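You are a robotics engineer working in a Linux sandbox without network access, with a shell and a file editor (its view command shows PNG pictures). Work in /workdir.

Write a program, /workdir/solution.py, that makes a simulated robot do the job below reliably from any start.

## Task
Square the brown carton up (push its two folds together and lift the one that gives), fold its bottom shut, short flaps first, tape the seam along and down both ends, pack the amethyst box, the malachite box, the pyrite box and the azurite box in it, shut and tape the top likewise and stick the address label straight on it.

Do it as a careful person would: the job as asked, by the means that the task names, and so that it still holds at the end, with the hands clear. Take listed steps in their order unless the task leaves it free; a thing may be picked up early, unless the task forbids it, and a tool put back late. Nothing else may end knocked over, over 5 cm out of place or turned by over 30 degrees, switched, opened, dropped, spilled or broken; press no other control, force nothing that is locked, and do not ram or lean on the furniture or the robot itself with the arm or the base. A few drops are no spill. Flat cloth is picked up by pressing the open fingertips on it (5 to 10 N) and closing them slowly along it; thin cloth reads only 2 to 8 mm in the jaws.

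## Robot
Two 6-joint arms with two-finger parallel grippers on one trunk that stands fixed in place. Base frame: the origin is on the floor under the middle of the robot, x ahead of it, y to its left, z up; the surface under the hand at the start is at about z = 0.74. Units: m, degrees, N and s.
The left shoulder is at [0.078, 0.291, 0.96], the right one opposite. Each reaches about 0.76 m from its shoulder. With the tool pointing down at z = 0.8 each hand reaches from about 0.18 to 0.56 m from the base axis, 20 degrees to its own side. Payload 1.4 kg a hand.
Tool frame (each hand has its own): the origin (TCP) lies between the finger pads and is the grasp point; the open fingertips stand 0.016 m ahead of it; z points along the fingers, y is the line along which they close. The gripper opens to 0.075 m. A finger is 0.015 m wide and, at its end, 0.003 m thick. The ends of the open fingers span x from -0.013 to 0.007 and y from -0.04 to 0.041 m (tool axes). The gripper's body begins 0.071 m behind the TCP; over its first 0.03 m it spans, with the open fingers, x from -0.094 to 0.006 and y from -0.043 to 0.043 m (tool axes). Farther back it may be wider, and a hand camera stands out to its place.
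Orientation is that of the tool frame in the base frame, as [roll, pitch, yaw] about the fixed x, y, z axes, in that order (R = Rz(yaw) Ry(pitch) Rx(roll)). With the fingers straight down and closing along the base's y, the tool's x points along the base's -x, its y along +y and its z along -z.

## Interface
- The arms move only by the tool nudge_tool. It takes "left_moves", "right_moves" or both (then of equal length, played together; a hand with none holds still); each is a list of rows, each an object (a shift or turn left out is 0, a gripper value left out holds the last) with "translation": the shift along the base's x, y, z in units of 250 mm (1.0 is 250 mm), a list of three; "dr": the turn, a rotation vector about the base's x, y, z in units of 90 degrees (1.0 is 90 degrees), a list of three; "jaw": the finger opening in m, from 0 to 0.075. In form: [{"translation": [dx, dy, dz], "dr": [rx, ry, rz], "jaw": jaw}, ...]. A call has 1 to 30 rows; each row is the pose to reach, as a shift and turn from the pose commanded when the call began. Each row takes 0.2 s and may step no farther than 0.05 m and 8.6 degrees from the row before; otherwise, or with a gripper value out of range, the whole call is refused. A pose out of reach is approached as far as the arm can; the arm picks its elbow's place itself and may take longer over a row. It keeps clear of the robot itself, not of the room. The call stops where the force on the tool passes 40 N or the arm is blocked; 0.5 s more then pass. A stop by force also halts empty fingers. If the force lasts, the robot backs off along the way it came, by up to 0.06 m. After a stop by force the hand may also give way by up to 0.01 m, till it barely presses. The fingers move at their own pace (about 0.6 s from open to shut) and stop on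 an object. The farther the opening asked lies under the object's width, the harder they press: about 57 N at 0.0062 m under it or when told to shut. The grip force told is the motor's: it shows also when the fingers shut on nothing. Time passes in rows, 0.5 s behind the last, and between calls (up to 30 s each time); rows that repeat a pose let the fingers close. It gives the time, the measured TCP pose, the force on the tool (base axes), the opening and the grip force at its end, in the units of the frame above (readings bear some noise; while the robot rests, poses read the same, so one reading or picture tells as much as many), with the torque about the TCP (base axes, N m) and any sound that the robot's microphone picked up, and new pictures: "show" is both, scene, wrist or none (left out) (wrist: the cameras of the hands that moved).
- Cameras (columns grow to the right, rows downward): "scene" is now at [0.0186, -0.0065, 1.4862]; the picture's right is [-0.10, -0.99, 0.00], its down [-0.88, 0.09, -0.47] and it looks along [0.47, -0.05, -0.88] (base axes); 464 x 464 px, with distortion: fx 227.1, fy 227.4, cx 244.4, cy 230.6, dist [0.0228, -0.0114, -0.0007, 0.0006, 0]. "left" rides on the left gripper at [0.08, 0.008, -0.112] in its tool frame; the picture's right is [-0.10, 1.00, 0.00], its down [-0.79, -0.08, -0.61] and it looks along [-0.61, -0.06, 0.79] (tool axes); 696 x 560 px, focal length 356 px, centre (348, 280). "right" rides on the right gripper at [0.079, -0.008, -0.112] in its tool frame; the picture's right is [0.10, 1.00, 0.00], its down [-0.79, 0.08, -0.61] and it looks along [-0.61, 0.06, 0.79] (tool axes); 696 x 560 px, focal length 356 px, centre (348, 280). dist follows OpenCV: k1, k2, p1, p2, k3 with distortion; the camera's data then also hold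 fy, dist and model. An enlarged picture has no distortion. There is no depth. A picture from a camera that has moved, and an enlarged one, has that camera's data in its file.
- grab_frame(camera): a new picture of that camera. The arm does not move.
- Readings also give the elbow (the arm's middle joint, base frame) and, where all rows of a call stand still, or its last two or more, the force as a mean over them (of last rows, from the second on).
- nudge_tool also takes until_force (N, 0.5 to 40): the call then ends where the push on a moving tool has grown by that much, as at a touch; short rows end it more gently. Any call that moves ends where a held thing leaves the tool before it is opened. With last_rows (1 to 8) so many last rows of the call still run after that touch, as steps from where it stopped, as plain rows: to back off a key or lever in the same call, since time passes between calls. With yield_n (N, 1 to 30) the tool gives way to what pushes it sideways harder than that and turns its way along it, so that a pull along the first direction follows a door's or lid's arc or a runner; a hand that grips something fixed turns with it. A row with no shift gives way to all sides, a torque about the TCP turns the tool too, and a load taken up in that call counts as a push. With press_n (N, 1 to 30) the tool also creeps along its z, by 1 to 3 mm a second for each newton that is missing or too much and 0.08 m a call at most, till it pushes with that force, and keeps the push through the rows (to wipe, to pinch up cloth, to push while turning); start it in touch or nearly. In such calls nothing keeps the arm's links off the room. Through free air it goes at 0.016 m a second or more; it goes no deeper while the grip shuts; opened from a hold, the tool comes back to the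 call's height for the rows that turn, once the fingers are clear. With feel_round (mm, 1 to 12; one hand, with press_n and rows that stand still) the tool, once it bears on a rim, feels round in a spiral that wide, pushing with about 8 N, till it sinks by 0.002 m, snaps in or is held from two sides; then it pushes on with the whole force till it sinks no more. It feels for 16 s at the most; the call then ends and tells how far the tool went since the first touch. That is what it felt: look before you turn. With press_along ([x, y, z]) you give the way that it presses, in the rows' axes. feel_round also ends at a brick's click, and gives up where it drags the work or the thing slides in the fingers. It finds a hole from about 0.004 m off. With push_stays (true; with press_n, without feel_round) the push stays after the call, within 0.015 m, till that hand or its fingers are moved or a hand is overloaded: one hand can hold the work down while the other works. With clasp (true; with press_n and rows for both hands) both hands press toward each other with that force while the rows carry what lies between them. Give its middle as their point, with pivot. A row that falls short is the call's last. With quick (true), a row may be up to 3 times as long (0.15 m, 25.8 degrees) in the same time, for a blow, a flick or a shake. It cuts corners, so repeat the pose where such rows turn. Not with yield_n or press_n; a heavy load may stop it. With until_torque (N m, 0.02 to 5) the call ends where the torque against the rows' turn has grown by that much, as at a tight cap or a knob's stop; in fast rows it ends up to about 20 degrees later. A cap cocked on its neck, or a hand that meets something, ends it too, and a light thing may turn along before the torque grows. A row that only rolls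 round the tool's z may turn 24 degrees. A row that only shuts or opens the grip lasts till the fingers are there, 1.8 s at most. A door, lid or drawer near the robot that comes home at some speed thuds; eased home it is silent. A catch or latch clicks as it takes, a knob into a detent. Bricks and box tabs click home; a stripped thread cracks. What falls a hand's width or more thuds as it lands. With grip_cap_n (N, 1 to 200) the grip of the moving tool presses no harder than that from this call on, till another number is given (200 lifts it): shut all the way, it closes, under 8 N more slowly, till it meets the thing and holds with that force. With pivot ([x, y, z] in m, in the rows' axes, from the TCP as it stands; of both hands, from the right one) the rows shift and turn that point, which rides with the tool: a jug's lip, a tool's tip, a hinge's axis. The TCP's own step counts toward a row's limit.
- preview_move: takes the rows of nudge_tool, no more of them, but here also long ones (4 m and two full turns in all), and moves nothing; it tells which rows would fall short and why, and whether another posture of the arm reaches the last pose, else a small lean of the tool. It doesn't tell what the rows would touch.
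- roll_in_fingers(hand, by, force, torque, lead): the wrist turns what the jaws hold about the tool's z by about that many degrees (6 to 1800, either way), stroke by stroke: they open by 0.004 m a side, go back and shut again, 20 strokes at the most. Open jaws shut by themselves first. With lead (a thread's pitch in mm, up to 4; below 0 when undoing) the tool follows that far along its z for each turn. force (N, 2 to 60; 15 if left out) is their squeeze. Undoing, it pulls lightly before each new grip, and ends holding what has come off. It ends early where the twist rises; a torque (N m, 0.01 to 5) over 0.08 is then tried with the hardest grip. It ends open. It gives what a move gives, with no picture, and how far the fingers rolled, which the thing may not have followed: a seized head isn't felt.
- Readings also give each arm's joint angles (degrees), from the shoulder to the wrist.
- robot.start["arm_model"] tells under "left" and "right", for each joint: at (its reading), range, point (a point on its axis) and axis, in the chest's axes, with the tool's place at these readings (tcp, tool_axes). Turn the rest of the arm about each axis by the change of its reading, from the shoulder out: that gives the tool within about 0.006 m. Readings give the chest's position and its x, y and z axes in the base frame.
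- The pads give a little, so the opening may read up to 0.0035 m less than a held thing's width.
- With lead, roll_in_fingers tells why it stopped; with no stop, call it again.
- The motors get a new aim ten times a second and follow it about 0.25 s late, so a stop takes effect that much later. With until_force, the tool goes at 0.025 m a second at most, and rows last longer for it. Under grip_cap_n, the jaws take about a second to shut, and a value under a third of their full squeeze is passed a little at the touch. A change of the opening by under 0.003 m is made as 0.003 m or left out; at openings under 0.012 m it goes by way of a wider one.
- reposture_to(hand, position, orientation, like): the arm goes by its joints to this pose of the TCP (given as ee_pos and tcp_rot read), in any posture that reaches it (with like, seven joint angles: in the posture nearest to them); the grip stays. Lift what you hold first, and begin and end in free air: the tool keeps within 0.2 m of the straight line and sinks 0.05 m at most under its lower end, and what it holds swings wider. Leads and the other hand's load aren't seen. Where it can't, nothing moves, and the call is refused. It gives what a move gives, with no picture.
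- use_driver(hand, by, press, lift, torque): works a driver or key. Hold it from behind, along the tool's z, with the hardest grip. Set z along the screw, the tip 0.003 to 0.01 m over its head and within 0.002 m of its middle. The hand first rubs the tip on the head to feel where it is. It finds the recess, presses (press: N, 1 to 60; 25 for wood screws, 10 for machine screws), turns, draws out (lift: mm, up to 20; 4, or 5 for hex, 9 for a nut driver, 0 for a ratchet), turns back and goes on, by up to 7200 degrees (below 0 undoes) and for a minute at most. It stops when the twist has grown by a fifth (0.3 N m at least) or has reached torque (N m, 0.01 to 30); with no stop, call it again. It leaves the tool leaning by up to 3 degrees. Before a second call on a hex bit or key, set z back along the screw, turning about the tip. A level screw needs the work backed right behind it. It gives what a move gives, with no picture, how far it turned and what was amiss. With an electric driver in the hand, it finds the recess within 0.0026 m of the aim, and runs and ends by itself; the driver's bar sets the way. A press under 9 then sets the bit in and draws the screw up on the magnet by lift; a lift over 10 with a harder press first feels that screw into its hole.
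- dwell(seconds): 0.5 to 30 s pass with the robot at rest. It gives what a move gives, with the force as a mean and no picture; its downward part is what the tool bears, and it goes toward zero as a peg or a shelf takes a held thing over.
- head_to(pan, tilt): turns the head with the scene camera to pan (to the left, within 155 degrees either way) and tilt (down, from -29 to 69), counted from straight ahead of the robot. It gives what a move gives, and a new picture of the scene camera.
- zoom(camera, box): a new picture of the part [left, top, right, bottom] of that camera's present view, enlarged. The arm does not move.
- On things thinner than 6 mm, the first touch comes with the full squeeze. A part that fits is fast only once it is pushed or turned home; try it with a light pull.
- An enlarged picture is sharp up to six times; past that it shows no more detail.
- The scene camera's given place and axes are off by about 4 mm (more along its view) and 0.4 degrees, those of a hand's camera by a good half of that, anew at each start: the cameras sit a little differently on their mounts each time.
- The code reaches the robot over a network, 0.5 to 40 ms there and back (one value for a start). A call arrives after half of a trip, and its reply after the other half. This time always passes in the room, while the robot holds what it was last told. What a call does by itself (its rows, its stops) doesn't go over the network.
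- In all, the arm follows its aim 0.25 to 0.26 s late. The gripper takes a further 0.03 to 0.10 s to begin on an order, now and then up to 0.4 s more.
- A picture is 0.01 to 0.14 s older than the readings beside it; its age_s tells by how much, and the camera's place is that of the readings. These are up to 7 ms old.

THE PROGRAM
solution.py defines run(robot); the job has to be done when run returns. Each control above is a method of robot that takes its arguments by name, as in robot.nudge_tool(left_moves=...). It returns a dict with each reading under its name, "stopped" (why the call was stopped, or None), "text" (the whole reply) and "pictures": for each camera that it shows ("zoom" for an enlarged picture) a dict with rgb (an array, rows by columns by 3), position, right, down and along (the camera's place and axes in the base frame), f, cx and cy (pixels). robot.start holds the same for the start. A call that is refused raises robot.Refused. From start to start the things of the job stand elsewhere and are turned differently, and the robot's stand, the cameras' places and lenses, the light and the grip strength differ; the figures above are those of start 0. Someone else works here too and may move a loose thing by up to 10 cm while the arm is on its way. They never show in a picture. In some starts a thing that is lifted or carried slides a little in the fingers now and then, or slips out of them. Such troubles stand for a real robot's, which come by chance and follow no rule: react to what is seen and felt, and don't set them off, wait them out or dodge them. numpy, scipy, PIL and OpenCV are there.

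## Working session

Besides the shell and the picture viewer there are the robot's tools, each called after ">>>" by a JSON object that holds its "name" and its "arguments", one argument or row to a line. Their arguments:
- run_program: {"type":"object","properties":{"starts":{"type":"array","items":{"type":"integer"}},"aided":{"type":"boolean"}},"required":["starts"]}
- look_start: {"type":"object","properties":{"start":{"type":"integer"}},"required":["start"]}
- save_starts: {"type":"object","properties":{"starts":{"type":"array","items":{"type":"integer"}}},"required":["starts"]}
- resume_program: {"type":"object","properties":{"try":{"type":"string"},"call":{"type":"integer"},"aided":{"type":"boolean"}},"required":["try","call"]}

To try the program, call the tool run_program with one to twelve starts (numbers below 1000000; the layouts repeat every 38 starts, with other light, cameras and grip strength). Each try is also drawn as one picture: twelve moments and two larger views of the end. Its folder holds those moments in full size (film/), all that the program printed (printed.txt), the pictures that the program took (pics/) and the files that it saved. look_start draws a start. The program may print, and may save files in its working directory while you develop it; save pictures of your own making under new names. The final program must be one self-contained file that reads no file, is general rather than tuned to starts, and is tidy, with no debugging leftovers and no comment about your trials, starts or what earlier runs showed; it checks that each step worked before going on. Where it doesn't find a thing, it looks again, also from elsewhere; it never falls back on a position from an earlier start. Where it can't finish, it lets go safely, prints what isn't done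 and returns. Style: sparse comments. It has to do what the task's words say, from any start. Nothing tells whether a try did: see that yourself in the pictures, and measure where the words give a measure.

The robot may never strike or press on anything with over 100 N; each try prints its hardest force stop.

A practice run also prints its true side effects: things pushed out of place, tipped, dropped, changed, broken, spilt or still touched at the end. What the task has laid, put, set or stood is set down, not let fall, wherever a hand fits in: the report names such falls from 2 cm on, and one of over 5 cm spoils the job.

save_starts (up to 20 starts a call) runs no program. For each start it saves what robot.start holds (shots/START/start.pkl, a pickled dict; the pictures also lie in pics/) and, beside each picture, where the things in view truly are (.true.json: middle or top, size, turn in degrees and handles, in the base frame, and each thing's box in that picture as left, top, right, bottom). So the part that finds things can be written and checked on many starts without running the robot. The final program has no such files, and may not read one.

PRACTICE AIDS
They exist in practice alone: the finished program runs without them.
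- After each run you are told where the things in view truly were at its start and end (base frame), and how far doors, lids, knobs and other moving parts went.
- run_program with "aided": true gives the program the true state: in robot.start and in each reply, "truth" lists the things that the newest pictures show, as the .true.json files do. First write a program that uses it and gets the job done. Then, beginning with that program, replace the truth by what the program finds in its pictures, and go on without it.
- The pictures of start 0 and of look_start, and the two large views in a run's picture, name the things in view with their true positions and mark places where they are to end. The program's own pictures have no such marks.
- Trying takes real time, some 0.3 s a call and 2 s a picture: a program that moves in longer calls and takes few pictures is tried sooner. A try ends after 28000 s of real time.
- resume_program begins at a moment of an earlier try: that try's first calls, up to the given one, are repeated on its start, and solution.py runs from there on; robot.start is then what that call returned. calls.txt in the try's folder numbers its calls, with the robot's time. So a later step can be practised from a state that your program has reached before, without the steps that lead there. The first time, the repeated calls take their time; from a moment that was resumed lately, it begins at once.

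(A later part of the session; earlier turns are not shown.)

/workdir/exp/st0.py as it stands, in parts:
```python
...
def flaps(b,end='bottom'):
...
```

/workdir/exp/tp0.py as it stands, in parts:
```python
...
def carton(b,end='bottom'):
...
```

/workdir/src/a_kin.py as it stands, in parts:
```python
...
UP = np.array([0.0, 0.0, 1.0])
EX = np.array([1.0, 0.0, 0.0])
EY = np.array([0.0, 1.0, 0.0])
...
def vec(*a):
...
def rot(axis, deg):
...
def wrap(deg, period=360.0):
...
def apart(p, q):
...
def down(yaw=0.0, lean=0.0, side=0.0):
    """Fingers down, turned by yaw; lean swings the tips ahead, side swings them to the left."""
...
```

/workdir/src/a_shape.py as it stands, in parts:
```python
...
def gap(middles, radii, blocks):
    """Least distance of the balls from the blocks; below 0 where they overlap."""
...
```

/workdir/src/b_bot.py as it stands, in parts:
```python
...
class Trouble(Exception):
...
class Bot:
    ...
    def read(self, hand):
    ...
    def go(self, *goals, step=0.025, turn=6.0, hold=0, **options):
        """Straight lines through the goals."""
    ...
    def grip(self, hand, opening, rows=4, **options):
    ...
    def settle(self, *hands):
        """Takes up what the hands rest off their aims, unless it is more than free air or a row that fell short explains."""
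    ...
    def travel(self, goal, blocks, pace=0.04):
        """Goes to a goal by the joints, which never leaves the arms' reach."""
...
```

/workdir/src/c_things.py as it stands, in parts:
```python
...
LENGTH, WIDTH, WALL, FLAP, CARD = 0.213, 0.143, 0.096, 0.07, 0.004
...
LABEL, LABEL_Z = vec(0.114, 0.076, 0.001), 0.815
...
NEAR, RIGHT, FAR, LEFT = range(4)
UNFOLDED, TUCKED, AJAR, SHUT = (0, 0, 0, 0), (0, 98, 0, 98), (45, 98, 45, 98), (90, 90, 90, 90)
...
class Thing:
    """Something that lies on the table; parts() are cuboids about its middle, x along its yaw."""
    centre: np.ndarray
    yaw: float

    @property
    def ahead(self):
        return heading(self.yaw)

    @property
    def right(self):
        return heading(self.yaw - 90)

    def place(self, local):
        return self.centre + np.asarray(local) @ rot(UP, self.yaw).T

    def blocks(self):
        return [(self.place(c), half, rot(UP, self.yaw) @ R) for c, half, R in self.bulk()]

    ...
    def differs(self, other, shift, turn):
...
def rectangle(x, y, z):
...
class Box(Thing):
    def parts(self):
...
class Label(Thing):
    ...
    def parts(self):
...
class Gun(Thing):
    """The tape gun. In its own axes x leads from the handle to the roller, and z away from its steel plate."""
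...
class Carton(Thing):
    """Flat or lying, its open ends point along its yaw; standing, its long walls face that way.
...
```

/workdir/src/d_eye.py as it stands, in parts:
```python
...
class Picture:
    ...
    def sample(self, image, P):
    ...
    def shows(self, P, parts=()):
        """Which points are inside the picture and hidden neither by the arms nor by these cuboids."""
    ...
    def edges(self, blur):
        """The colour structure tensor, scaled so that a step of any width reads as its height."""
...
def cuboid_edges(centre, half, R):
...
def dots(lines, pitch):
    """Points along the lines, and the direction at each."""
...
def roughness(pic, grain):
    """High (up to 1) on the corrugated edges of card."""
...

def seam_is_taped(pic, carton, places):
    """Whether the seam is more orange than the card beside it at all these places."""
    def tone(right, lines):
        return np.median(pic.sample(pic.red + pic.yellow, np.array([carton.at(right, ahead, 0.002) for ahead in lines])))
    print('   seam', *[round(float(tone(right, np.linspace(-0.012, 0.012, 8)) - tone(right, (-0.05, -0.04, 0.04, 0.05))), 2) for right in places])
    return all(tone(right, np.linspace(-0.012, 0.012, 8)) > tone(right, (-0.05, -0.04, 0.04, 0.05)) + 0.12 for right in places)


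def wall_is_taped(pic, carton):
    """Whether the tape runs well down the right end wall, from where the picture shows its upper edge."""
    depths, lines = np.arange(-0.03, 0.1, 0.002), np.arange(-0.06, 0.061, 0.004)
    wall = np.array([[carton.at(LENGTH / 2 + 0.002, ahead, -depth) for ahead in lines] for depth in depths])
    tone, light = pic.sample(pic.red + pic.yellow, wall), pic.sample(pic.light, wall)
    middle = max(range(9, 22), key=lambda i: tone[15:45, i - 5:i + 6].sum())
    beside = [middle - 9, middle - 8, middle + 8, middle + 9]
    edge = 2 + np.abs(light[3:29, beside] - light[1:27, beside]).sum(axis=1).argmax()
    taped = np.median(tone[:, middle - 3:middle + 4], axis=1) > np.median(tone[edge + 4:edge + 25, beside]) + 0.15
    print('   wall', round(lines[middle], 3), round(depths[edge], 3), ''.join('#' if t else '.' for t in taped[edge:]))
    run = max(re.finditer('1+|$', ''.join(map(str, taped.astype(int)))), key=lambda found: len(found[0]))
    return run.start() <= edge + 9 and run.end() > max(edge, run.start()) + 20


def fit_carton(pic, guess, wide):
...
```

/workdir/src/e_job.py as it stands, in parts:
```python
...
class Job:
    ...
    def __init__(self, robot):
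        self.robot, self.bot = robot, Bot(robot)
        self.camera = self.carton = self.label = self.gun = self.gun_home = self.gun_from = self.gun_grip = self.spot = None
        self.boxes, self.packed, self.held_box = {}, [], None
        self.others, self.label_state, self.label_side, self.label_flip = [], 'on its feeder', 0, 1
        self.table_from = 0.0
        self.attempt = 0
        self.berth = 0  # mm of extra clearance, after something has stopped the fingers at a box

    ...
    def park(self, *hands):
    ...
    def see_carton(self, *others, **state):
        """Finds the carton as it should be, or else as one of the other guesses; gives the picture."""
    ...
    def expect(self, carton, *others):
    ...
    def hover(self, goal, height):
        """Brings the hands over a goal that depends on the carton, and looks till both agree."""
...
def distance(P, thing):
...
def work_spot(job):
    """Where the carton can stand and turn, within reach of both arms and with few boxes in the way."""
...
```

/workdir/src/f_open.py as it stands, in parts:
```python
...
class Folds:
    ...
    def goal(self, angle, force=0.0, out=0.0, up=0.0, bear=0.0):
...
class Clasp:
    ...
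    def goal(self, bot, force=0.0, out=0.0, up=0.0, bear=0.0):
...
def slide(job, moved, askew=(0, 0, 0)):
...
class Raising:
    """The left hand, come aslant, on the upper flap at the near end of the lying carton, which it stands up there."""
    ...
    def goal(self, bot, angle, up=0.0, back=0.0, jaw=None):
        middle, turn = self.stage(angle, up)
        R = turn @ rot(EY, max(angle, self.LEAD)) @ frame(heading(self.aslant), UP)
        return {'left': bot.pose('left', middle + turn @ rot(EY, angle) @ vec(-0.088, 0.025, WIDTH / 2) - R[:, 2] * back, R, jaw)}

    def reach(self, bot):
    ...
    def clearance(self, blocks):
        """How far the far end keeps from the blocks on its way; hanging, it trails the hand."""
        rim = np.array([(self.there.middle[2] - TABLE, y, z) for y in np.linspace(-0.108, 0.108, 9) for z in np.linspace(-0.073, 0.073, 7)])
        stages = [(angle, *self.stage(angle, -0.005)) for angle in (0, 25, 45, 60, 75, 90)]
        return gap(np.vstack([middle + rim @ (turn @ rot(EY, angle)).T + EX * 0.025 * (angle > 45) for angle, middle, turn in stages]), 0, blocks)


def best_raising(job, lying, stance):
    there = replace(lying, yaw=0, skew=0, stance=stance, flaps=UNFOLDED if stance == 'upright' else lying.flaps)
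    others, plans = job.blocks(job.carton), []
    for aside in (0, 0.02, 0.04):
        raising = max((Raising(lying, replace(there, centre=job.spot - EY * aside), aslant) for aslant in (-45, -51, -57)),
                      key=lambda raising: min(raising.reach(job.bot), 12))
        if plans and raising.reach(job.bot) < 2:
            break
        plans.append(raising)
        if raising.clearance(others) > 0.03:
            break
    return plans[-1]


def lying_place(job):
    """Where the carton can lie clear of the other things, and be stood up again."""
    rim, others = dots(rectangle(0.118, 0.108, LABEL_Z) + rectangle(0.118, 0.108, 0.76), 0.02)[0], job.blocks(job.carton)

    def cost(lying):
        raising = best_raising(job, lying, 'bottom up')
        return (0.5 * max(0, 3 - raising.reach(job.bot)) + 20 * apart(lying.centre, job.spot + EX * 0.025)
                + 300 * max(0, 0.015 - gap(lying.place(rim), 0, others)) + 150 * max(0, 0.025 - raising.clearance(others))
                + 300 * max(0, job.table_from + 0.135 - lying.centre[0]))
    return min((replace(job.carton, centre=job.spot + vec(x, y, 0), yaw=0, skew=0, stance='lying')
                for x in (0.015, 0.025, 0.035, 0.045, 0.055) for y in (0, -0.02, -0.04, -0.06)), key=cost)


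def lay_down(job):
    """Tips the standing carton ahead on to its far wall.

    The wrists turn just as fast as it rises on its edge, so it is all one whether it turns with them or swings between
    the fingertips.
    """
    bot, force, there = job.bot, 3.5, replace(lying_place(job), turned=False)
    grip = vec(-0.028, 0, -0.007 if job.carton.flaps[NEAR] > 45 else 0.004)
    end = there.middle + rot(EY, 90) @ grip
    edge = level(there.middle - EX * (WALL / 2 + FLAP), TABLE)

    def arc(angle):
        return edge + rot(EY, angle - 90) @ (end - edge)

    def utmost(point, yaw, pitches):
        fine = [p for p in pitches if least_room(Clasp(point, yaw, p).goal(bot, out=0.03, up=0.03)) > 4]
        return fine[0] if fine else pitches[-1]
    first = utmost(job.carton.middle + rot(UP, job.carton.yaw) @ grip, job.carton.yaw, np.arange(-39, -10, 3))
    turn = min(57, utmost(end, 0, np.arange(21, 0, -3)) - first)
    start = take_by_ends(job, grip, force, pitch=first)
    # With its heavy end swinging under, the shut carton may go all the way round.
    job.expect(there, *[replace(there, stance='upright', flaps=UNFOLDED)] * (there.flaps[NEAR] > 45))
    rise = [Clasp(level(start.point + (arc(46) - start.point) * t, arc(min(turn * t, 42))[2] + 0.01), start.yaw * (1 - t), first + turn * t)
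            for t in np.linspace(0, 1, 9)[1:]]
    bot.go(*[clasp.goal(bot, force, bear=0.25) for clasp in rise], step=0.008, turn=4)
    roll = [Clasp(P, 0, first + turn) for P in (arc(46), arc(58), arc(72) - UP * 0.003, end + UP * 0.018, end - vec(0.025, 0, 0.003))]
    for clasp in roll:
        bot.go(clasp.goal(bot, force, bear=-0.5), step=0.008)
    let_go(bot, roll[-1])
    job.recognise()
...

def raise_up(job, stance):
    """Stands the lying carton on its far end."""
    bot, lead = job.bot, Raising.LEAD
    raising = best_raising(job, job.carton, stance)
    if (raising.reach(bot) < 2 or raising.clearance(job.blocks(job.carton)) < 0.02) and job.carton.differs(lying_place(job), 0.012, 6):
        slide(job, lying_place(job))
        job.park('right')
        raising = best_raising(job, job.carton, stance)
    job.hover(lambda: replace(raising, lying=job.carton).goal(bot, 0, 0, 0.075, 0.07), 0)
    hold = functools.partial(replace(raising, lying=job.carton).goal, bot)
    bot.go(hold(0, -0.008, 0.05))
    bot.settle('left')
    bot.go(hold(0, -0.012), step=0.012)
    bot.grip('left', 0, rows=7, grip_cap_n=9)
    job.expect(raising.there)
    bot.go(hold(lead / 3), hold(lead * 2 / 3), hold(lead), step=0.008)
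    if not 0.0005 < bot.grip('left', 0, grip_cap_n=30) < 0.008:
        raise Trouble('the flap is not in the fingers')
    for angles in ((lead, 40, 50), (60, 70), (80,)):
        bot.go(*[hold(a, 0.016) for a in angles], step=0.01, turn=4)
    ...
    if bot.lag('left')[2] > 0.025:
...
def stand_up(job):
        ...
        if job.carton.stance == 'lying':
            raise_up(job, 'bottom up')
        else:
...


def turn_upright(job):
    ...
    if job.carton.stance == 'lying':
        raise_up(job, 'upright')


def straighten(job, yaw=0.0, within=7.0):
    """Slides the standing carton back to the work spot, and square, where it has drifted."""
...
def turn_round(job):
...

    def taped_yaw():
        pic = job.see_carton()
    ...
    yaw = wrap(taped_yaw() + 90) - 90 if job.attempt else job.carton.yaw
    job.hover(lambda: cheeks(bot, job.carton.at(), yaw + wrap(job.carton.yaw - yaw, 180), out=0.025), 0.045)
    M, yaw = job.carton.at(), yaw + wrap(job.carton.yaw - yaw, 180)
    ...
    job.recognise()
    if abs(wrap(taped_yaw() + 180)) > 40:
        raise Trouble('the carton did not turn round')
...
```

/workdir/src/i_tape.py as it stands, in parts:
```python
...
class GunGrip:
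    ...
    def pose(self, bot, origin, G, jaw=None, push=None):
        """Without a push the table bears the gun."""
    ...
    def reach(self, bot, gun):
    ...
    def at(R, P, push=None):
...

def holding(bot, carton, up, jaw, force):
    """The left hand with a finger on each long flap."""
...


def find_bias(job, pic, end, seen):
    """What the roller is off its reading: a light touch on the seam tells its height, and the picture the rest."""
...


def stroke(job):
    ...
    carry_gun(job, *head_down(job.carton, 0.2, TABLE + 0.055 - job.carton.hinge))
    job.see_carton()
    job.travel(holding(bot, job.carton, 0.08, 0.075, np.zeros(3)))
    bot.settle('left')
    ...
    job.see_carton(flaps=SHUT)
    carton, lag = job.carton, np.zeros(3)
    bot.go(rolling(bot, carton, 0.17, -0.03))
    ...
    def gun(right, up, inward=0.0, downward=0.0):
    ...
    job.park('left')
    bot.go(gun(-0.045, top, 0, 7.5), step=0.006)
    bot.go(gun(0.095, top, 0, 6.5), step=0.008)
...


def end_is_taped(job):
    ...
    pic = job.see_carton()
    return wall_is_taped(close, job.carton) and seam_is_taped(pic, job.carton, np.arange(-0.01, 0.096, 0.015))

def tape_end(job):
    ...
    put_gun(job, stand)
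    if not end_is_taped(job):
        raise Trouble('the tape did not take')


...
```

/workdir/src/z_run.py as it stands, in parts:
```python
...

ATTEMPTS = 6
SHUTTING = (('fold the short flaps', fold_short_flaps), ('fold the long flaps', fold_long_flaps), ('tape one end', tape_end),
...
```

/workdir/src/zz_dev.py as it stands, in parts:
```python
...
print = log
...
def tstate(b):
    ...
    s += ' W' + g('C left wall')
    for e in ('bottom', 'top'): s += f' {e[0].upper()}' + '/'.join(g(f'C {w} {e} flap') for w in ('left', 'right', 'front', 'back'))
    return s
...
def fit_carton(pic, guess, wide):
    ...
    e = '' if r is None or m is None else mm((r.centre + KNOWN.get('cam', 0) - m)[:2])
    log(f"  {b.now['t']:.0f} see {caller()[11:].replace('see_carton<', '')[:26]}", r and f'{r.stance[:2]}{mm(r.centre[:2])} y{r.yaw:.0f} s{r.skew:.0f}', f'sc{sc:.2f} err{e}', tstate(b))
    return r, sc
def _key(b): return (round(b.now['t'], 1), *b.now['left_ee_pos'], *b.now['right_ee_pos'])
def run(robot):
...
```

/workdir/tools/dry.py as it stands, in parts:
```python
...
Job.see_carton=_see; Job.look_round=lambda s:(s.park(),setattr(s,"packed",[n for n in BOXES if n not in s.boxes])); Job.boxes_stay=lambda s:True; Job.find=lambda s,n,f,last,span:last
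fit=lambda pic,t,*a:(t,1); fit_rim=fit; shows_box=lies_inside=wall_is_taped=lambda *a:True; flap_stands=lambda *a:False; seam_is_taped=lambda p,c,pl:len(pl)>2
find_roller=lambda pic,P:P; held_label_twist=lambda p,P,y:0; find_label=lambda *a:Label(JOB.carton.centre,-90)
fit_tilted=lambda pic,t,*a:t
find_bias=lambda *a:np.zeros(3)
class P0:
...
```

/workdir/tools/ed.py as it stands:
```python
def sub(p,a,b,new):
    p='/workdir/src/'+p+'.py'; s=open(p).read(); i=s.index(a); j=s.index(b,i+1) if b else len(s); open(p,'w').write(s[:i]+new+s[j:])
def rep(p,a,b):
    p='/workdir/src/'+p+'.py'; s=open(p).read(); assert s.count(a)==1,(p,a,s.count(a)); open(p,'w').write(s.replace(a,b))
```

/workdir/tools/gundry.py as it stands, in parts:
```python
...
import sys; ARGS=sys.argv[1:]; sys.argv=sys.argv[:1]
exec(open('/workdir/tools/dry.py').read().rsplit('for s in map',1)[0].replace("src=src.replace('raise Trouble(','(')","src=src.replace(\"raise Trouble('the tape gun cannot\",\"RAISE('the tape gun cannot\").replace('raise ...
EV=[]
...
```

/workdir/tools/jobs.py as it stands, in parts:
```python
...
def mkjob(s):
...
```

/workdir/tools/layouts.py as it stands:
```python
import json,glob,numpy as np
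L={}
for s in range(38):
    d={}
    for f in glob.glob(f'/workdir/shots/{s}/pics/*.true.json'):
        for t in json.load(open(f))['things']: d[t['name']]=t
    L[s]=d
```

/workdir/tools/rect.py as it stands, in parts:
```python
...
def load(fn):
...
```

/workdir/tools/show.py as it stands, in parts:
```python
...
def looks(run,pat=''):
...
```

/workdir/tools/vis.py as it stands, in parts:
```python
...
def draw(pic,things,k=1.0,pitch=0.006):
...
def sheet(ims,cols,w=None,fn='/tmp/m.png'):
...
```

```bash
cd /workdir && mkdir -p old/src7 && cp src/*.py old/src7/ && cat > /tmp/e1.py <<'EOF'
exec(open('/workdir/tools/ed.py').read())
sub('f_open','def best_raising(job, lying, stance):','    others, plans','''def best_raising(job, lying):
    there = replace(lying, yaw=0, skew=0, stance='upright' if lying.is_shut else 'bottom up', flaps=UNFOLDED)
''')
sub('f_open','def lying_place(job):','def lay_down','''def lying_place(job, inset):
    """Where the carton can lie clear of the other things, so far in from the table's edge, and be stood up again."""
    short, others = FLAP / 2 * job.carton.is_shut, job.blocks(job.carton)
    rim = dots(rectangle(0.118 - short, 0.108, LABEL_Z) + rectangle(0.118 - short, 0.108, 0.76), 0.02)[0] - EX * short
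    nearest = max(job.spot[0] + 0.015, job.table_from + inset)

    def cost(lying):
        raising = best_raising(job, lying)
        return (0.5 * max(0, 3 - raising.reach(job.bot)) + 20 * apart(lying.centre, job.spot + EX * 0.025)
                + 300 * max(0, 0.015 - gap(lying.place(rim), 0, others)) + 150 * max(0, 0.025 - raising.clearance(others)))
    return min((replace(job.carton, centre=vec(nearest + x, job.spot[1] + y, 0), yaw=0, skew=0, stance='lying')
                for x in (0, 0.01, 0.02, 0.03, 0.04) for y in (0, -0.02, -0.04, -0.06)), key=cost)


''')
rep('f_open','replace(lying_place(job), turned=False)','replace(lying_place(job, 0.135), turned=False)')
rep('f_open',"-0.007 if job.carton.flaps[NEAR] > 45 else 0.004","-0.007 if job.carton.is_shut else 0.004")
rep('f_open',"* (there.flaps[NEAR] > 45))","* there.is_shut)")
sub('f_open','def raise_up(job, stance):','    job.hover(lambda: replace(raising','''def raise_up(job):
    """Stands the lying carton on its far end."""
    bot, lead = job.bot, Raising.LEAD
    raising = best_raising(job, job.carton)
    if raising.reach(bot) < 2 or raising.clearance(job.blocks(job.carton)) < 0.02:
        there = lying_place(job, 0.07)
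        if job.carton.differs(there, 0.012, 6):
            slide(job, there)
            job.park()
            raising = best_raising(job, job.carton)
''')
rep('f_open',"raise_up(job, 'bottom up')","raise_up(job)")
rep('f_open',"raise_up(job, 'upright')","raise_up(job)")
rep('c_things','''    @property
    def middle(self):''','''    @property
    def is_shut(self):
        return self.flaps[NEAR] > 45

    @property
    def middle(self):''')
EOF
python3 /tmp/e1.py && cat > /tmp/t1.py <<'EOF'
import sys; sys.argv=sys.argv[:1]
exec(open('/workdir/tools/vis.py').read()); exec(open('/workdir/tools/jobs.py').read())
EDGE=pickle.load(open('/workdir/tools/edges.pkl','rb'))
for s in range(38):
    job=mkjob(s); job.table_from=EDGE[s]; job.boxes={}
    job.gun=job.gun_home=Gun(vec(0.5,-0.5,0),45); job.spot=work_spot(job)
    out=f'{s} e{EDGE[s]} spot{np.round(job.spot[:2],2)}'
    for fl,inset in ((SHUT,0.135),(UNFOLDED,0.135),(UNFOLDED,0.07)):
        job.carton=Carton(job.spot,0,'bottom up',False,0,fl)
        p=lying_place(job,inset); r=best_raising(job,p); o=job.blocks(job.carton)
        rim=np.vstack([dots(cuboid_edges(*k),0.01)[0] for k in [(p.place(c),h,R) for c,h,R in p.parts()]])
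        out+=f' | {np.round((p.centre-job.spot)[:2]*1000)} r{r.reach(job.bot):.0f} c{r.clearance(o)*1000:.0f} g{gap(rim,0,o)*1000:.0f}'
    print(out, 'T' if L[s] and mkjob(s).carton.turned else '')
EOF
python3 /tmp/t1.py
```

```text
0 e0.2 spot[ 0.34 -0.14] | [ 25. -60.] r13 c25 g77 | [ 25. -60.] r13 c16 g33 | [ 25. -60.] r13 c16 g33 
1 e0.25 spot[ 0.37 -0.07] | [25.  0.] r9 c80 g120 | [25.  0.] r9 c73 g79 | [25.  0.] r9 c73 g79 
2 e0.35 spot[ 0.44 -0.05] | [45.  0.] r14 c129 g153 | [45.  0.] r12 c115 g126 | [25.  0.] r8 c121 g132 
3 e0.25 spot[ 0.37 -0.07] | [25.  0.] r9 c44 g108 | [15.  0.] r9 c16 g55 | [15.  0.] r9 c16 g55 
4 e0.25 spot[ 0.37 -0.07] | [25.  0.] r9 c124 g148 | [25.  0.] r9 c122 g123 | [25.  0.] r9 c122 g123 
5 e0.25 spot[ 0.37 -0.07] | [25.  0.] r9 c36 g85 | [ 15. -20.] r13 c27 g40 | [ 15. -20.] r13 c27 g40 
6 e0.2 spot[ 0.37 -0.11] | [25.  0.] r15 c34 g40 | [ 25. -20.] r15 c31 g46 | [ 25. -20.] r15 c31 g46 
7 e0.25 spot[ 0.37 -0.07] | [25.  0.] r9 c29 g81 | [ 15. -40.] r15 c25 g47 | [ 15. -40.] r15 c25 g47 T
8 e0.3 spot[ 0.39 -0.07] | [45.  0.] r12 c84 g127 | [45.  0.] r12 c54 g76 | [25.  0.] r11 c64 g92 
9 e0.2 spot[ 0.34 -0.12] | [ 25. -40.] r13 c24 g66 | [ 15. -60.] r4 c17 g40 | [ 15. -60.] r4 c17 g40 
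10 e0.3 spot[ 0.39 -0.07] | [45.  0.] r12 c131 g165 | [45.  0.] r12 c116 g126 | [25.  0.] r11 c120 g135 
11 e0.2 spot[ 0.37 -0.11] | [ 25. -20.] r15 c32 g46 | [ 25. -20.] r15 c32 g31 | [ 25. -20.] r15 c32 g31 
12 e0.25 spot[ 0.37 -0.07] | [25.  0.] r9 c34 g64 | [ 15. -20.] r13 c24 g39 | [ 15. -20.] r13 c24 g39 
13 e0.2 spot[ 0.37 -0.1 ] | [15.  0.] r15 c24 g48 | [ 45. -20.] r17 c24 g21 | [ 45. -20.] r17 c24 g21 
14 e0.3 spot[ 0.39 -0.07] | [45.  0.] r12 c69 g121 | [45.  0.] r12 c35 g60 | [25.  0.] r11 c46 g78 
15 e0.25 spot[ 0.37 -0.07] | [ 15. -20.] r13 c24 g70 | [ 15. -60.] r15 c22 g42 | [ 15. -60.] r15 c22 g42 
16 e0.2 spot[ 0.37 -0.07] | [25.  0.] r9 c40 g63 | [25.  0.] r9 c38 g38 | [25.  0.] r9 c38 g38 
17 e0.2 spot[ 0.37 -0.07] | [25.  0.] r9 c123 g122 | [25.  0.] r9 c123 g122 | [25.  0.] r9 c123 g122 
18 e0.25 spot[ 0.37 -0.07] | [25.  0.] r9 c39 g74 | [ 25. -20.] r13 c31 g45 | [ 25. -20.] r13 c31 g45 
19 e0.2 spot[ 0.37 -0.07] | [25.  0.] r9 c34 g53 | [ 25. -20.] r13 c25 g40 | [ 25. -20.] r13 c25 g40 
20 e0.25 spot[ 0.37 -0.1 ] | [25.  0.] r15 c52 g52 | [25.  0.] r15 c52 g52 | [25.  0.] r15 c52 g52 
21 e0.3 spot[ 0.39 -0.07] | [45.  0.] r12 c49 g94 | [ 45. -20.] r16 c35 g57 | [25.  0.] r11 c33 g55 
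22 e0.3 spot[ 0.39 -0.07] | [45.  0.] r12 c76 g104 | [45.  0.] r12 c54 g71 | [25.  0.] r11 c63 g80 
23 e0.2 spot[ 0.37 -0.07] | [25.  0.] r9 c63 g65 | [25.  0.] r9 c60 g61 | [25.  0.] r9 c60 g61 
24 e0.2 spot[ 0.37 -0.11] | [ 25. -20.] r15 c38 g50 | [ 25. -20.] r17 c29 g26 | [ 25. -20.] r17 c29 g26 
25 e0.2 spot[ 0.37 -0.07] | [25.  0.] r9 c72 g79 | [25.  0.] r9 c72 g71 | [25.  0.] r9 c72 g71 
26 e0.25 spot[ 0.37 -0.07] | [25.  0.] r9 c88 g135 | [25.  0.] r9 c67 g88 | [25.  0.] r9 c67 g88 
27 e0.25 spot[ 0.37 -0.07] | [25.  0.] r9 c75 g110 | [25.  0.] r9 c72 g74 | [25.  0.] r9 c72 g74 
28 e0.25 spot[ 0.37 -0.07] | [25.  0.] r9 c166 g190 | [25.  0.] r9 c153 g166 | [25.  0.] r9 c153 g166 
29 e0.2 spot[ 0.35 -0.13] | [ 15. -20.] r13 c26 g65 | [ 25. -60.] r15 c29 g44 | [ 25. -60.] r15 c29 g44 
30 e0.2 spot[ 0.37 -0.1 ] | [25.  0.] r15 c55 g55 | [25.  0.] r15 c55 g54 | [25.  0.] r15 c55 g54 
31 e0.25 spot[ 0.37 -0.07] | [25.  0.] r9 c75 g112 | [25.  0.] r9 c70 g74 | [25.  0.] r9 c70 g74 
32 e0.3 spot[ 0.39 -0.07] | [45.  0.] r12 c44 g82 | [ 45. -20.] r16 c34 g50 | [25.  0.] r8 c26 g50 
33 e0.3 spot[ 0.39 -0.07] | [45.  0.] r12 c82 g117 | [45.  0.] r12 c72 g77 | [25.  0.] r11 c73 g86 
34 e0.35 spot[0.44 0.  ] | [45.  0.] r7 c14 g60 | [45.  0.] r7 c-5 g13 | [ 15. -20.] r4 c3 g43 
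35 e0.25 spot[ 0.37 -0.07] | [25.  0.] r9 c161 g179 | [25.  0.] r9 c154 g160 | [25.  0.] r9 c154 g160 
36 e0.25 spot[ 0.37 -0.07] | [25.  0.] r9 c83 g132 | [25.  0.] r9 c70 g82 | [25.  0.] r9 c70 g82 
37 e0.25 spot[ 0.37 -0.07] | [25.  0.] r9 c140 g163 | [25.  0.] r9 c126 g139 | [25.  0.] r9 c126 g139 
```

```bash
cd /workdir && cat > /tmp/t2.py <<'EOF'
import sys; sys.argv=sys.argv[:1]
exec(open('/workdir/tools/vis.py').read()); exec(open('/workdir/tools/jobs.py').read())
job=mkjob(34); print(job.label, job.carton); job.table_from=0.35; job.boxes={}
job.gun=job.gun_home=Gun(vec(0.5,-0.5,0),45)
for spot in ((0.44,0),(0.44,-0.05),(0.44,-0.08)):
  job.spot=vec(*spot,0); print('spot',spot, distance(job.spot,job.label))
  for fl,x in ((SHUT,0.485),(UNFOLDED,0.455),(UNFOLDED,0.43)):
    out=''
    for y in (0.02,0,-0.02,-0.04,-0.06,-0.08,-0.1,-0.12):
        p=Carton(vec(x,y,0),0,'lying',False,0,fl); job.carton=p; r=best_raising(job,p); o=job.blocks(job.carton)
        out+=f' | {y} r{r.reach(job.bot):.0f} c{r.clearance(o)*1000:.0f}'
    print(fl[0],x,out)
EOF
python3 /tmp/t2.py; sed -n 1,30p runs/109_start72/log.txt | cut -c1-150
```

```text
Label(centre=array([ 0.656, -0.002,  0.   ]), yaw=-6.0) Carton(centre=array([ 0.4734, -0.2945,  0.    ]), yaw=np.float64(14.43597497897521), stance='flat', turned=False, skew=0.0, flaps=(0, 0, 0, 0))
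spot (0.44, 0) 0.15802578632608236
90 0.485  | 0.02 r5 c14 | 0 r7 c14 | -0.02 r10 c14 | -0.04 r13 c14 | -0.06 r16 c14 | -0.08 r20 c14 | -0.1 r22 c14 | -0.12 r22 c14
0 0.455  | 0.02 r0 c4 | 0 r2 c3 | -0.02 r4 c3 | -0.04 r6 c5 | -0.06 r8 c4 | -0.08 r11 c3 | -0.1 r15 c5 | -0.12 r18 c4
0 0.43  | 0.02 r-3 c13 | 0 r-0 c13 | -0.02 r1 c13 | -0.04 r3 c13 | -0.06 r6 c13 | -0.08 r8 c13 | -0.1 r11 c13 | -0.12 r15 c13
spot (0.44, -0.05) 0.15617911983407698
90 0.485  | 0.02 r5 c14 | 0 r7 c14 | -0.02 r8 c14 | -0.04 r11 c14 | -0.06 r14 c14 | -0.08 r17 c14 | -0.1 r21 c14 | -0.12 r21 c14
0 0.455  | 0.02 r-1 c4 | 0 r1 c3 | -0.02 r3 c3 | -0.04 r5 c5 | -0.06 r8 c4 | -0.08 r11 c3 | -0.1 r12 c5 | -0.12 r12 c4
0 0.43  | 0.02 r-5 c13 | 0 r-3 c13 | -0.02 r0 c13 | -0.04 r3 c13 | -0.06 r4 c13 | -0.08 r8 c13 | -0.1 r11 c13 | -0.12 r12 c13
spot (0.44, -0.08) 0.16205522174580705
90 0.485  | 0.02 r5 c14 | 0 r7 c14 | -0.02 r8 c14 | -0.04 r11 c14 | -0.06 r13 c14 | -0.08 r16 c14 | -0.1 r19 c14 | -0.12 r23 c14
0 0.455  | 0.02 r-1 c3 | 0 r1 c4 | -0.02 r3 c3 | -0.04 r5 c4 | -0.06 r8 c3 | -0.08 r9 c4 | -0.1 r2 c3 | -0.12 r2 c5
0 0.43  | 0.02 r-5 c13 | 0 r-4 c13 | -0.02 r-1 c13 | -0.04 r1 c13 | -0.06 r4 c13 | -0.08 r8 c13 | -0.1 r8 c13 | -0.12 r9 c13
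== 0 survey t=0.0
  cam [-2 -15] flat [475 -281] 15 False spot [440 -50] edge 0.35 gun [552 -521] 8
== 1 calibrate t=5.0
  offsets [-3 -21 0] [0 -11 0]
== 2 square_up t=12.8
   take pyrite Grip(hand='left', turn=90, lean=0, side=0, depth=0.014) [1 1 -2] 0.79 [-2 -0 0]
   take amethyst Grip(hand='left', turn=0, lean=15, side=0, depth=0.014) [7 -7 1] 0.79 [-1 -1 2]
   folds [440 -170] 0 18 found [440 -173] -2 19
  169 see square_up ly[445 -113] y-2 s-3 sc0.61 err  y-92 t0 W? B?/-0/?/0 T?/?/?/?
== 3 stand_up t=168.6
  175 see hover<take_by_ends<slide<r ly[445 -113] y-2 s-3 sc0.61 err[1 -3] C[443 -124 814] y-92 t0 W92 B0/-0/?/0 T0/-0/?/0
  184 see slide<raise_up<stand_up ly[464 -49] y1 s0 sc0.56 err[0 -1] C[462 -64 814] y-89 t0 W91 B0/-0/?/0 T0/-0/?/0
  193 see hover<raise_up<stand_up ly[464 -52] y1 s0 sc0.53 err[0 -2] C[462 -66 814] y-89 t0 W89 B0/-0/0/0 T0/?/?/0
  219 see recognise<raise_up<stand_u bo[437 -78] y1 s-3 sc0.54 err[2 -1] C[434 -92 859] y-89 t90 W86 B0/-0/1/-0 T0/?/?/0
  225 see hover<take_by_ends<slide<s bo[437 -81] y3 s-6 sc0.53 err[2 -4] C[434 -92 859] y-89 t90 W86 B0/-0/1/-0 T0/-0/?/?
  232 see slide<straighten<stand_up bo[441 -50] y-1 s3 sc0.54 err[3 -3] C[436 -62 859] y-92 t90 W94 B0/-0/1/-0 T0/-0/?/?
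== 4 fold_short_flaps t=232.5
  235 see hover<fold_short_flaps bo[441 -50] y-1 s3 sc0.53 err[3 -3] C[436 -62 859] y-92 t90 W94 B0/-0/1/-0 T0/-0/?/?
  269 see fold_short_flaps bo[441 -53] y-1 s0 sc0.48 err  y-91 t90 W? B?/101/?/? T?/-0/?/?
   rim 3 0.25
   rim 1 0.25
== 5 fold_long_flaps t=269.4
   pinch 6.4 [(1.0, 0, 1), (-1.0, 25, 1)]
  276 see hover<fold_long_flaps bo[440 -54] y-0 s0 sc0.47 err[2 -3] C[437 -66 859] y-91 t90 W91 B101/101/1/-0 T0/-0/?/?
  316 see fold_long_flaps bo[447 -56] y-2 s0 sc0.53 err  y-92 t90 W? B?/101/?/? T?/-0/?/?
   rim 0 0.05
   rim 2 0.14
== 6 tape_end t=316.4
   lies flat [552 -520] 8 
   gun 0.6 [19 -18 5] -3
```

```bash
cd /workdir && cat > /tmp/e2.py <<'EOF'
exec(open('/workdir/tools/ed.py').read())
rep('f_open','''        return {'left': bot.pose('left', middle + turn @ rot(EY, angle) @ vec(-0.088, 0.025, WIDTH / 2) - R[:, 2] * back, R, jaw)}
''','''        flap = vec(-0.088, 0.025, 0) + rot(EX, self.lying.skew) @ UP * WIDTH / 2
        return {'left': bot.pose('left', middle + turn @ rot(EY, angle) @ flap - R[:, 2] * back, R, jaw)}
''')
rep('f_open','''EX * 0.025 * (angle > 45) for angle, middle, turn in stages]), 0, blocks)
''','''EX * 0.025 * (angle > 45) for angle, middle, turn in stages]), 0, blocks)

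    def cost(self, job):
        return 0.5 * max(0, 3 - self.reach(job.bot)) + 150 * max(0, 0.025 - self.clearance(job.blocks(job.carton)))
''')
sub('f_open','''        raising = best_raising(job, lying)
        return (0.5''','    return min((replace(job.carton, centre=vec(nearest','''        return (best_raising(job, lying).cost(job) + 20 * apart(lying.centre, job.spot + EX * 0.025)
                + 300 * max(0, 0.015 - gap(lying.place(rim), 0, others)))
''')
sub('f_open','    if raising.reach(bot) < 2 or raising.clearance','    for angles in ((lead, 40','''    if raising.cost(job) > 0.5:
        there = lying_place(job, 0.07)
        if best_raising(job, there).cost(job) < raising.cost(job) - 0.5 and job.carton.differs(there, 0.012, 6):
            slide(job, there)
            job.park()
            raising = best_raising(job, job.carton)
    job.hover(lambda: replace(raising, lying=job.carton).goal(bot, 0, 0, 0.075, 0.07), 0)
    hold = functools.partial(replace(raising, lying=job.carton).goal, bot)

    def pinch(force, rows, widest):
        if not 0.0005 < bot.grip('left', 0, rows, grip_cap_n=force) < widest:
            bot.go(hold(0, -0.012), hold(0, -0.012, jaw=0.07), step=0.008, hold=3)
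            bot.go(hold(0, -0.008, 0.09), step=0.012)
            raise Trouble('the flap is not in the fingers')
    bot.go(hold(0, -0.008, 0.05))
    bot.settle('left')
    bot.go(hold(0, -0.012), step=0.012)
    job.expect(raising.there)
    pinch(9, 7, 0.024)
    bot.go(hold(lead / 3), hold(lead * 2 / 3), hold(lead), step=0.008)
    pinch(30, 4, 0.008)
''')
EOF
python3 /tmp/e2.py; for d in runs/109_start* runs/108_start*; do grep -h "grip<raise_up" $d/moves.txt | awk '{for(i=1;i<=NF;i++) if($i ~ /^w[0-9]/) printf "%s ", $i}'; echo -n "| "; done; echo; grep -n "== 13" -A16 runs/109_start44/log.txt | cut -c1-170
```

```text
w9 w3 w5 w3 | w9 w3 w9 w3 | w10 w3 w11 w3 | w9 w3 w4 w3 | w6 w3 w5 w3 | w12 w3 | w12 w3 w9 w3 | w34 w33 | w3 w3 | w7 w3 w4 w3 | w7 w3 w7 w3 | w33 w3 | w12 w3 w10 w3 | w13 w3 | w7 w3 w10 w3 | w9 w3 w11 w3 | w5 w3 | w6 w3 w6 w3 | w10 w3 w12 w3 | w7 w3 w8 w3 | w12 w3 w8 w3 | w6 w3 w5 w3 | w10 w3 w10 w3 | w10 w3 | 
117:== 13 tape_end t=939.3
118-  945 see hover<take_by_ends<slide<s up[382 -109] y8 s0 sc0.45 err[-2 0] C[376 -110 790] y98 t90 W89 B90/90/?/? T101/102/35/45
119-  953 see slide<straighten<tape_end up[373 -108] y2 s0 sc0.42 err[0 -1] C[366 -108 790] y91 t90 W89 B90/90/?/? T101/102/35/45
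120-   gun 0.77 [5 -14 -3] -1
121-   carry 0
122-  975 see stroke<tape_end up[371 -109] y2 s0 sc0.42 err[-2 -2] C[366 -108 790] y91 t90 W89 B90/?/90/90 T101/?/35/45
123-  987 see stroke<tape_end up[365 -108] y3 s0 sc0.51 err[-2 -2] C[360 -106 790] y93 t90 W? B?/90/?/90 T101/102/35/86
124-   touch [51 50 41 35 29 28 29]
125-   roller [11 -5 0] [5 0 13]
126-   carry 0
127-  1062 see end_is_taped<tape_end up[366 -108] y3 s0 sc0.39 err  y93 t90 W89 B90/?/?/? T101/?/32/?
128-  1062 see end_is_taped<tape_end up[366 -107] y3 s0 sc0.41 err  y93 t90 W89 B90/?/?/? T101/?/32/?
129-   wall 0.008 -0.008 ........................##############################
130-  TROUBLE: the tape did not take
131-  1068 see recognise<recover up[366 -108] y3 s0 sc0.40 err  y93 t90 W89 B90/?/?/? T101/?/32/?
132-  1068 see recognise<recover up[366 -107] y3 s0 sc0.42 err  y93 t90 W89 B90/?/?/? T101/?/32/?
133-  1068 see recognise<recover up[355 -107] y3 s0 sc0.40 err  y93 t90 W89 B90/?/?/? T101/?/32/?
```

```bash
cd /workdir && cat > /tmp/t3.py <<'EOF'
import sys; sys.argv=sys.argv[:1]
exec(open('/workdir/tools/show.py').read())
def rims(pic,carton,k,angles):
    rough=roughness(pic,2); out=[]
    for angle in angles:
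        middle, half, R = replace(carton, flaps=(angle,) * 4).parts()[3 * k + 1]
        rim = carton.place(middle + R[:, 2] * half[2] + np.outer(np.linspace(-0.9, 0.9, 31), R[:, 0] * half[0]))
        rim=rim[pic.shows(rim)]
        out.append(np.median(pic.sample(rough, rim)) if len(rim)>3 else 0)
    return np.array(out)
ims=[]
for run in sorted(glob.glob('/workdir/runs/109_start*')):
    ls=[d for d in looks(run.split('/')[-1],'see_carton<stroke')]
    for d in ls:
        if d['now']['left_width']>0.05 or d['now']['left_ee_pos'][1]>0.1: continue
        c,sc=fit_carton(d['pic'],replace(d['things']['carton'],flaps=SHUT),False)
        A=np.arange(10,62,3)
        tr={t['name'][13:]:t.get('now') for t in d['now']['truth'] if 'flap' in t['name']}
        e='top' if c.stance=='upright' else 'bottom'
        r=[rims(d['pic'],c,k,A) for k in (NEAR,FAR)]
        print(run[-2:],d['f'][:6],c.stance[:2],f'{sc:.2f}',*[f'{x.max():.2f}@{A[x.argmax()]}' for x in r],[tr.get(f'{w} {e} flap') for w in ('front','back')], round(d['now']['left_width']*1000))
        if run.endswith('44') and c.stance=='upright' and len(ims)<6: ims.append(draw(d['pic'],[]))
sheet(ims,3,420)
EOF
python3 /tmp/t3.py
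```

```text
44 00362. bo 0.52 0.55@28 0.39@16 [90.9, 89.8] 37
44 00498. bo 0.46 0.44@31 0.44@13 [90.9, 90.8] 36
44 00987. up 0.51 0.61@40 0.27@31 [35.4, 86.2] 39
44 01106. up 0.53 0.57@37 0.26@31 [31.2, 91.1] 37
44 01224. up 0.51 0.59@37 0.27@31 [32.3, 91.2] 37
44 01342. up 0.52 0.55@40 0.26@31 [31.0, 91.0] 37
44 01492. up 0.55 0.54@37 0.29@31 [30.2, 91.2] 37
44 01628. up 0.54 0.47@34 0.25@31 [91.2, 90.9] 37
44 01778. up 0.52 0.48@34 0.24@31 [91.2, 91.5] 36
47 00327. bo 0.51 0.41@34 0.35@34 [90.8, 90.7] 35
47 00447. bo 0.46 0.12@10 0.31@34 [90.7, 90.8] 36
47 00600. bo 0.46 0.38@34 0.29@34 [90.8, 90.8] 35
47 01113. up 0.56 0.40@40 0.33@31 [90.9, 90.8] 38
47 01314. up 0.50 0.15@13 0.32@31 [90.9, 90.8] 35
47 01430. up 0.48 0.13@13 0.22@34 [90.9, 90.9] 36
47 01576. up 0.51 0.39@40 0.18@31 [90.8, 90.9] 35
49 00428. bo 0.55 0.40@31 0.27@34 [91.0, 91.2] 38
49 00583. bo 0.54 0.43@34 0.25@34 [91.0, 91.1] 38
49 01055. up 0.58 0.37@40 0.25@31 [90.6, 91.1] 37
49 01211. up 0.52 0.42@40 0.21@31 [91.0, 91.1] 37
53 00370. bo 0.57 0.46@34 0.28@34 [91.1, 91.1] 35
53 00512. bo 0.48 0.24@31 0.18@37 [91.1, 91.1] 38
53 00989. up 0.59 0.37@40 0.21@31 [90.1, 91.0] 35
53 01139. up 0.51 0.39@37 0.19@31 [90.7, 91.1] 38
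55 00373. bo 0.54 0.54@31 0.27@34 [90.9, 89.8] 38
55 00518. bo 0.49 0.33@28 0.24@37 [91.0, 90.4] 35
55 00994. up 0.57 0.42@37 0.20@10 [90.9, 90.8] 35
55 01135. up 0.54 0.40@37 0.18@10 [90.9, 90.8] 35
56 00374. bo 0.46 0.19@31 0.21@34 [89.3, 91.2] 37
56 00510. bo 0.46 0.48@31 0.22@34 [90.6, 91.2] 37
56 00968. up 0.50 0.13@40 0.23@31 [88.7, 91.1] 38
56 01119. up 0.48 0.45@37 0.20@31 [90.9, 91.2] 37
60 00377. bo 0.57 0.55@31 0.31@34 [90.7, 89.7] 38
60 00532. bo 0.47 0.14@37 0.34@34 [90.7, 90.4] 36
60 00977. up 0.54 0.47@34 0.30@34 [90.7, 90.6] 38
60 01131. up 0.49 0.31@34 0.30@31 [90.7, 90.6] 36
64 00304. bo 0.60 0.64@31 0.22@34 [90.7, 88.2] 37
64 00441. bo 0.49 0.10@10 0.20@34 [90.7, 89.5] 35
64 00875. up 0.62 0.64@43 0.23@31 [90.4, 88.0] 35
65 00347. bo 0.55 0.62@28 0.27@37 [90.8, 87.8] 38
65 00482. bo 0.46 0.34@31 0.26@34 [91.0, 90.0] 35
65 00933. up 0.54 0.63@37 0.25@31 [90.8, 88.5] 38
65 01067. up 0.46 0.33@34 0.21@31 [91.0, 90.3] 35
68 00439. bo 0.51 0.53@37 0.20@31 [90.6, 90.3] 35
68 00590. bo 0.52 0.51@34 0.21@34 [90.5, 90.7] 36
68 00675. bo 0.46 0.10@10 0.24@34 [90.6, 90.7] 36
68 01164. up 0.60 0.51@43 0.17@28 [90.7, 90.4] 35
68 01299. up 0.55 0.47@40 0.20@31 [90.6, 90.6] 35
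72 00369. bo 0.49 0.11@19 0.30@40 [89.1, 91.1] 38
72 00498. bo 0.53 0.54@19 0.25@40 [90.0, 91.3] 38
```

View /tmp/m.png

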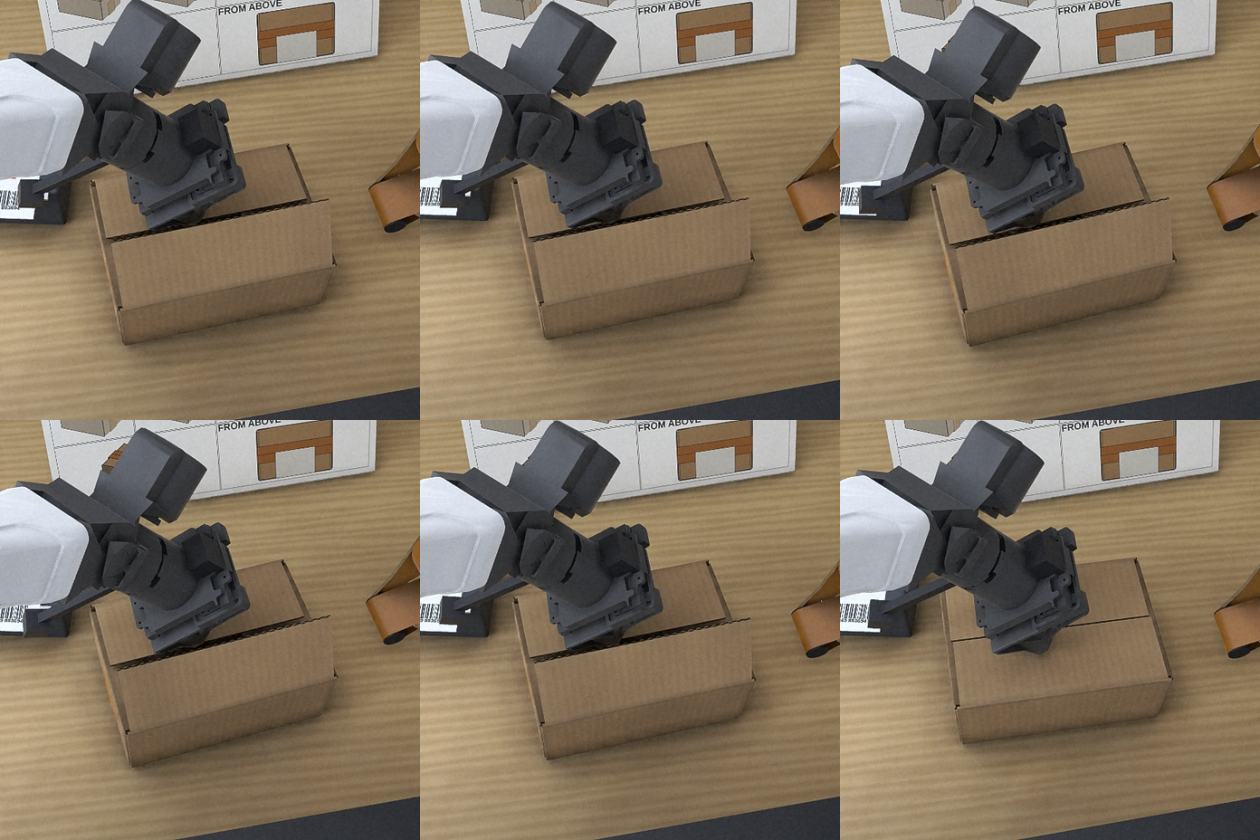

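```bash
cd /workdir && cat > /tmp/e3.py <<'EOF'
exec(open('/workdir/tools/ed.py').read())
sub('d_eye','def seam_is_taped','def wall_is_taped','''def seam_tint(pic, carton, places):
    """How much more orange than the card beside it the seam is at these places."""
    def tone(right, lines):
        return np.median(pic.sample(pic.red + pic.yellow, np.array([carton.at(right, ahead, 0.002) for ahead in lines])))
    return np.array([tone(right, np.linspace(-0.012, 0.012, 8)) - tone(right, (-0.05, -0.04, 0.04, 0.05)) for right in places])


''')
rep('i_tape','''    return wall_is_taped(close, job.carton) and seam_is_taped(pic, job.carton, np.arange(-0.01, 0.096, 0.015))''',
'''    print('   seam', np.round(seam_tint(pic, job.carton, np.arange(-0.1, 0.096, 0.015)), 2))
    return wall_is_taped(close, job.carton) and seam_tint(pic, job.carton, np.arange(-0.01, 0.096, 0.015)).min() > 0.12''')
sub('f_open','    def taped_yaw():','    job.hover(lambda: cheeks','''    def taped_yaw(likely):
        """The yaw at which the taped end is the right one; the likelier of the two where both ends look alike."""
        pic, ends = job.see_carton(), np.array([0.07, 0.08, 0.09, 0.1])
        carton = replace(job.carton, yaw=likely + wrap(job.carton.yaw - likely, 180))
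        print('   ends', np.round(seam_tint(pic, carton, -ends), 2), np.round(seam_tint(pic, carton, ends), 2))
        return carton.yaw - 180 * (seam_tint(pic, carton, -ends).sum() > seam_tint(pic, carton, ends).sum() + 0.15)
    yaw = wrap(taped_yaw(0) + 90) - 90 if job.attempt else job.carton.yaw
    if yaw < -140:
        return straighten(job)
''')
rep('f_open','wrap(taped_yaw() + 180)','wrap(taped_yaw(-180) + 180)')
sub('i_tape','def holding(','def find_bias','''def holding(bot, carton, up, jaw, force, ahead=0.0):
    """The left hand with a finger on each long flap."""
    return {'left': bot.pose('left', carton.at(-0.01, ahead, up), down(carton.yaw - 90, 40), jaw, vec(-0.003, 0, 0.015), force)}


def press_flaps(job):
    """The open fingers have to come down outside both flaps; where a strip has not taken, they try a little to one side."""
    bot, ahead = job.bot, (-0.004, -0.01, 0.003)[job.strips_lost % 3]
    job.see_carton()
    job.travel(holding(bot, job.carton, 0.08, 0.075, np.zeros(3), ahead))
    bot.settle('left')
    bot.go(*[holding(bot, job.carton, up, jaw, -UP * force, np.interp(up, (0.012, 0.04), (0, ahead))) for up, jaw, force in
             ((0.04, 0.075, 0), (0.034, 0.062, 6), (0.024, 0.048, 11), (0.012, 0.038, 13), (0.002, 0.036, 17))], step=0.008, hold=1)
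    job.see_carton(flaps=SHUT)


''')
sub('i_tape','''    job.see_carton()
    job.travel(holding(bot, job.carton, 0.08, 0.075, np.zeros(3)))''','    carton, lag = job.carton','''    press_flaps(job)
''')
rep('i_tape',"    bot.go(gun(-0.045, top, 0, 7.5), step=0.006)","    # The lower the gun hangs, the sooner its strip ends.\n    bot.go(gun(-0.045 - np.clip(1.2 * bias[2], -0.012, 0.015), top, 0, 7.5), step=0.006)")
rep('i_tape',"""    if not end_is_taped(job):
""","""    if not end_is_taped(job):
        job.strips_lost += 1
""")
rep('e_job',"        self.attempt = 0\n","        self.attempt = self.strips_lost = 0\n")
rep('z_run',"ATTEMPTS = 6","ATTEMPTS = 8")
s=open('/workdir/tools/dry.py').read().replace("seam_is_taped=lambda p,c,pl:len(pl)>2","seam_tint=lambda p,c,pl:np.ones(len(pl))").replace("find_bias=lambda *a:np.zeros(3)","find_bias=lambda *a:vec(0,0,0.0125)"); open('/workdir/tools/dry.py','w').write(s)
EOF
python3 /tmp/e3.py; grep -n "attempt" src/*.py | cut -c1-170; (python3 tools/dry.py 34 24 2 > /tmp/d1.txt 2>&1 &) ; python3 tools/dry.py 0 9 7; sleep 5; cat /tmp/d1.txt
```

```text
src/e_job.py:18:        self.attempt = self.strips_lost = 0
src/f_open.py:122:        found = Folds(job.bot, job.carton, folds.along, (26, 24, 28, 22, 27)[job.attempt % 5])
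src/f_open.py:140:    if any(felt[h] > folds.floor[h] + 0.007 + 0.002 * job.attempt for h in HANDS):
src/f_open.py:145:    for angle, force, bear in ((5, 14, 5), (6, 20 + min(job.attempt, 3), 5), (16, 17, 4), (30, 12, 3), (45, 8, 2)):
src/f_open.py:411:    yaw = wrap(taped_yaw(0) + 90) - 90 if job.attempt else job.carton.yaw
src/g_flaps.py:94:    pinches = standing(job.see_carton()) if job.attempt else pinches
src/z_run.py:65:    for job.attempt in range(ATTEMPTS):
src/z_run.py:67:            if job.attempt:
src/zz_dev.py:28:    return '<'.join(f.name for f in traceback.extract_stack()[::-1] if f.name[0] not in '<_' and f.name not in ('caller', 'go', 'play', 'run', 'look', 'a
0 gun [ 534 -539    5] edge 0.2 spot [ 0.35 -0.13] 35s 
     reach left lay_label<stick_label (-4, [71, 30, 122, -25, 99, -83])
9 gun [ 430 -580   20] edge 0.2 spot [ 0.35 -0.13] 24s 
     reach left lay_label<stick_label (0, [70, 27, 127, -27, 98, -84])
7 gun [ 479 -500   35] edge 0.25 spot [ 0.34 -0.14] 37s 
     reach left lay_label<stick_label (-3, [66, 17, 142, -33, 95, -87])
34 gun [ 558 -540    8] edge 0.35 spot [ 0.43 -0.06] 34s
24 gun [ 380 -470  -10] edge 0.2 spot [ 0.37 -0.11] 36s
```

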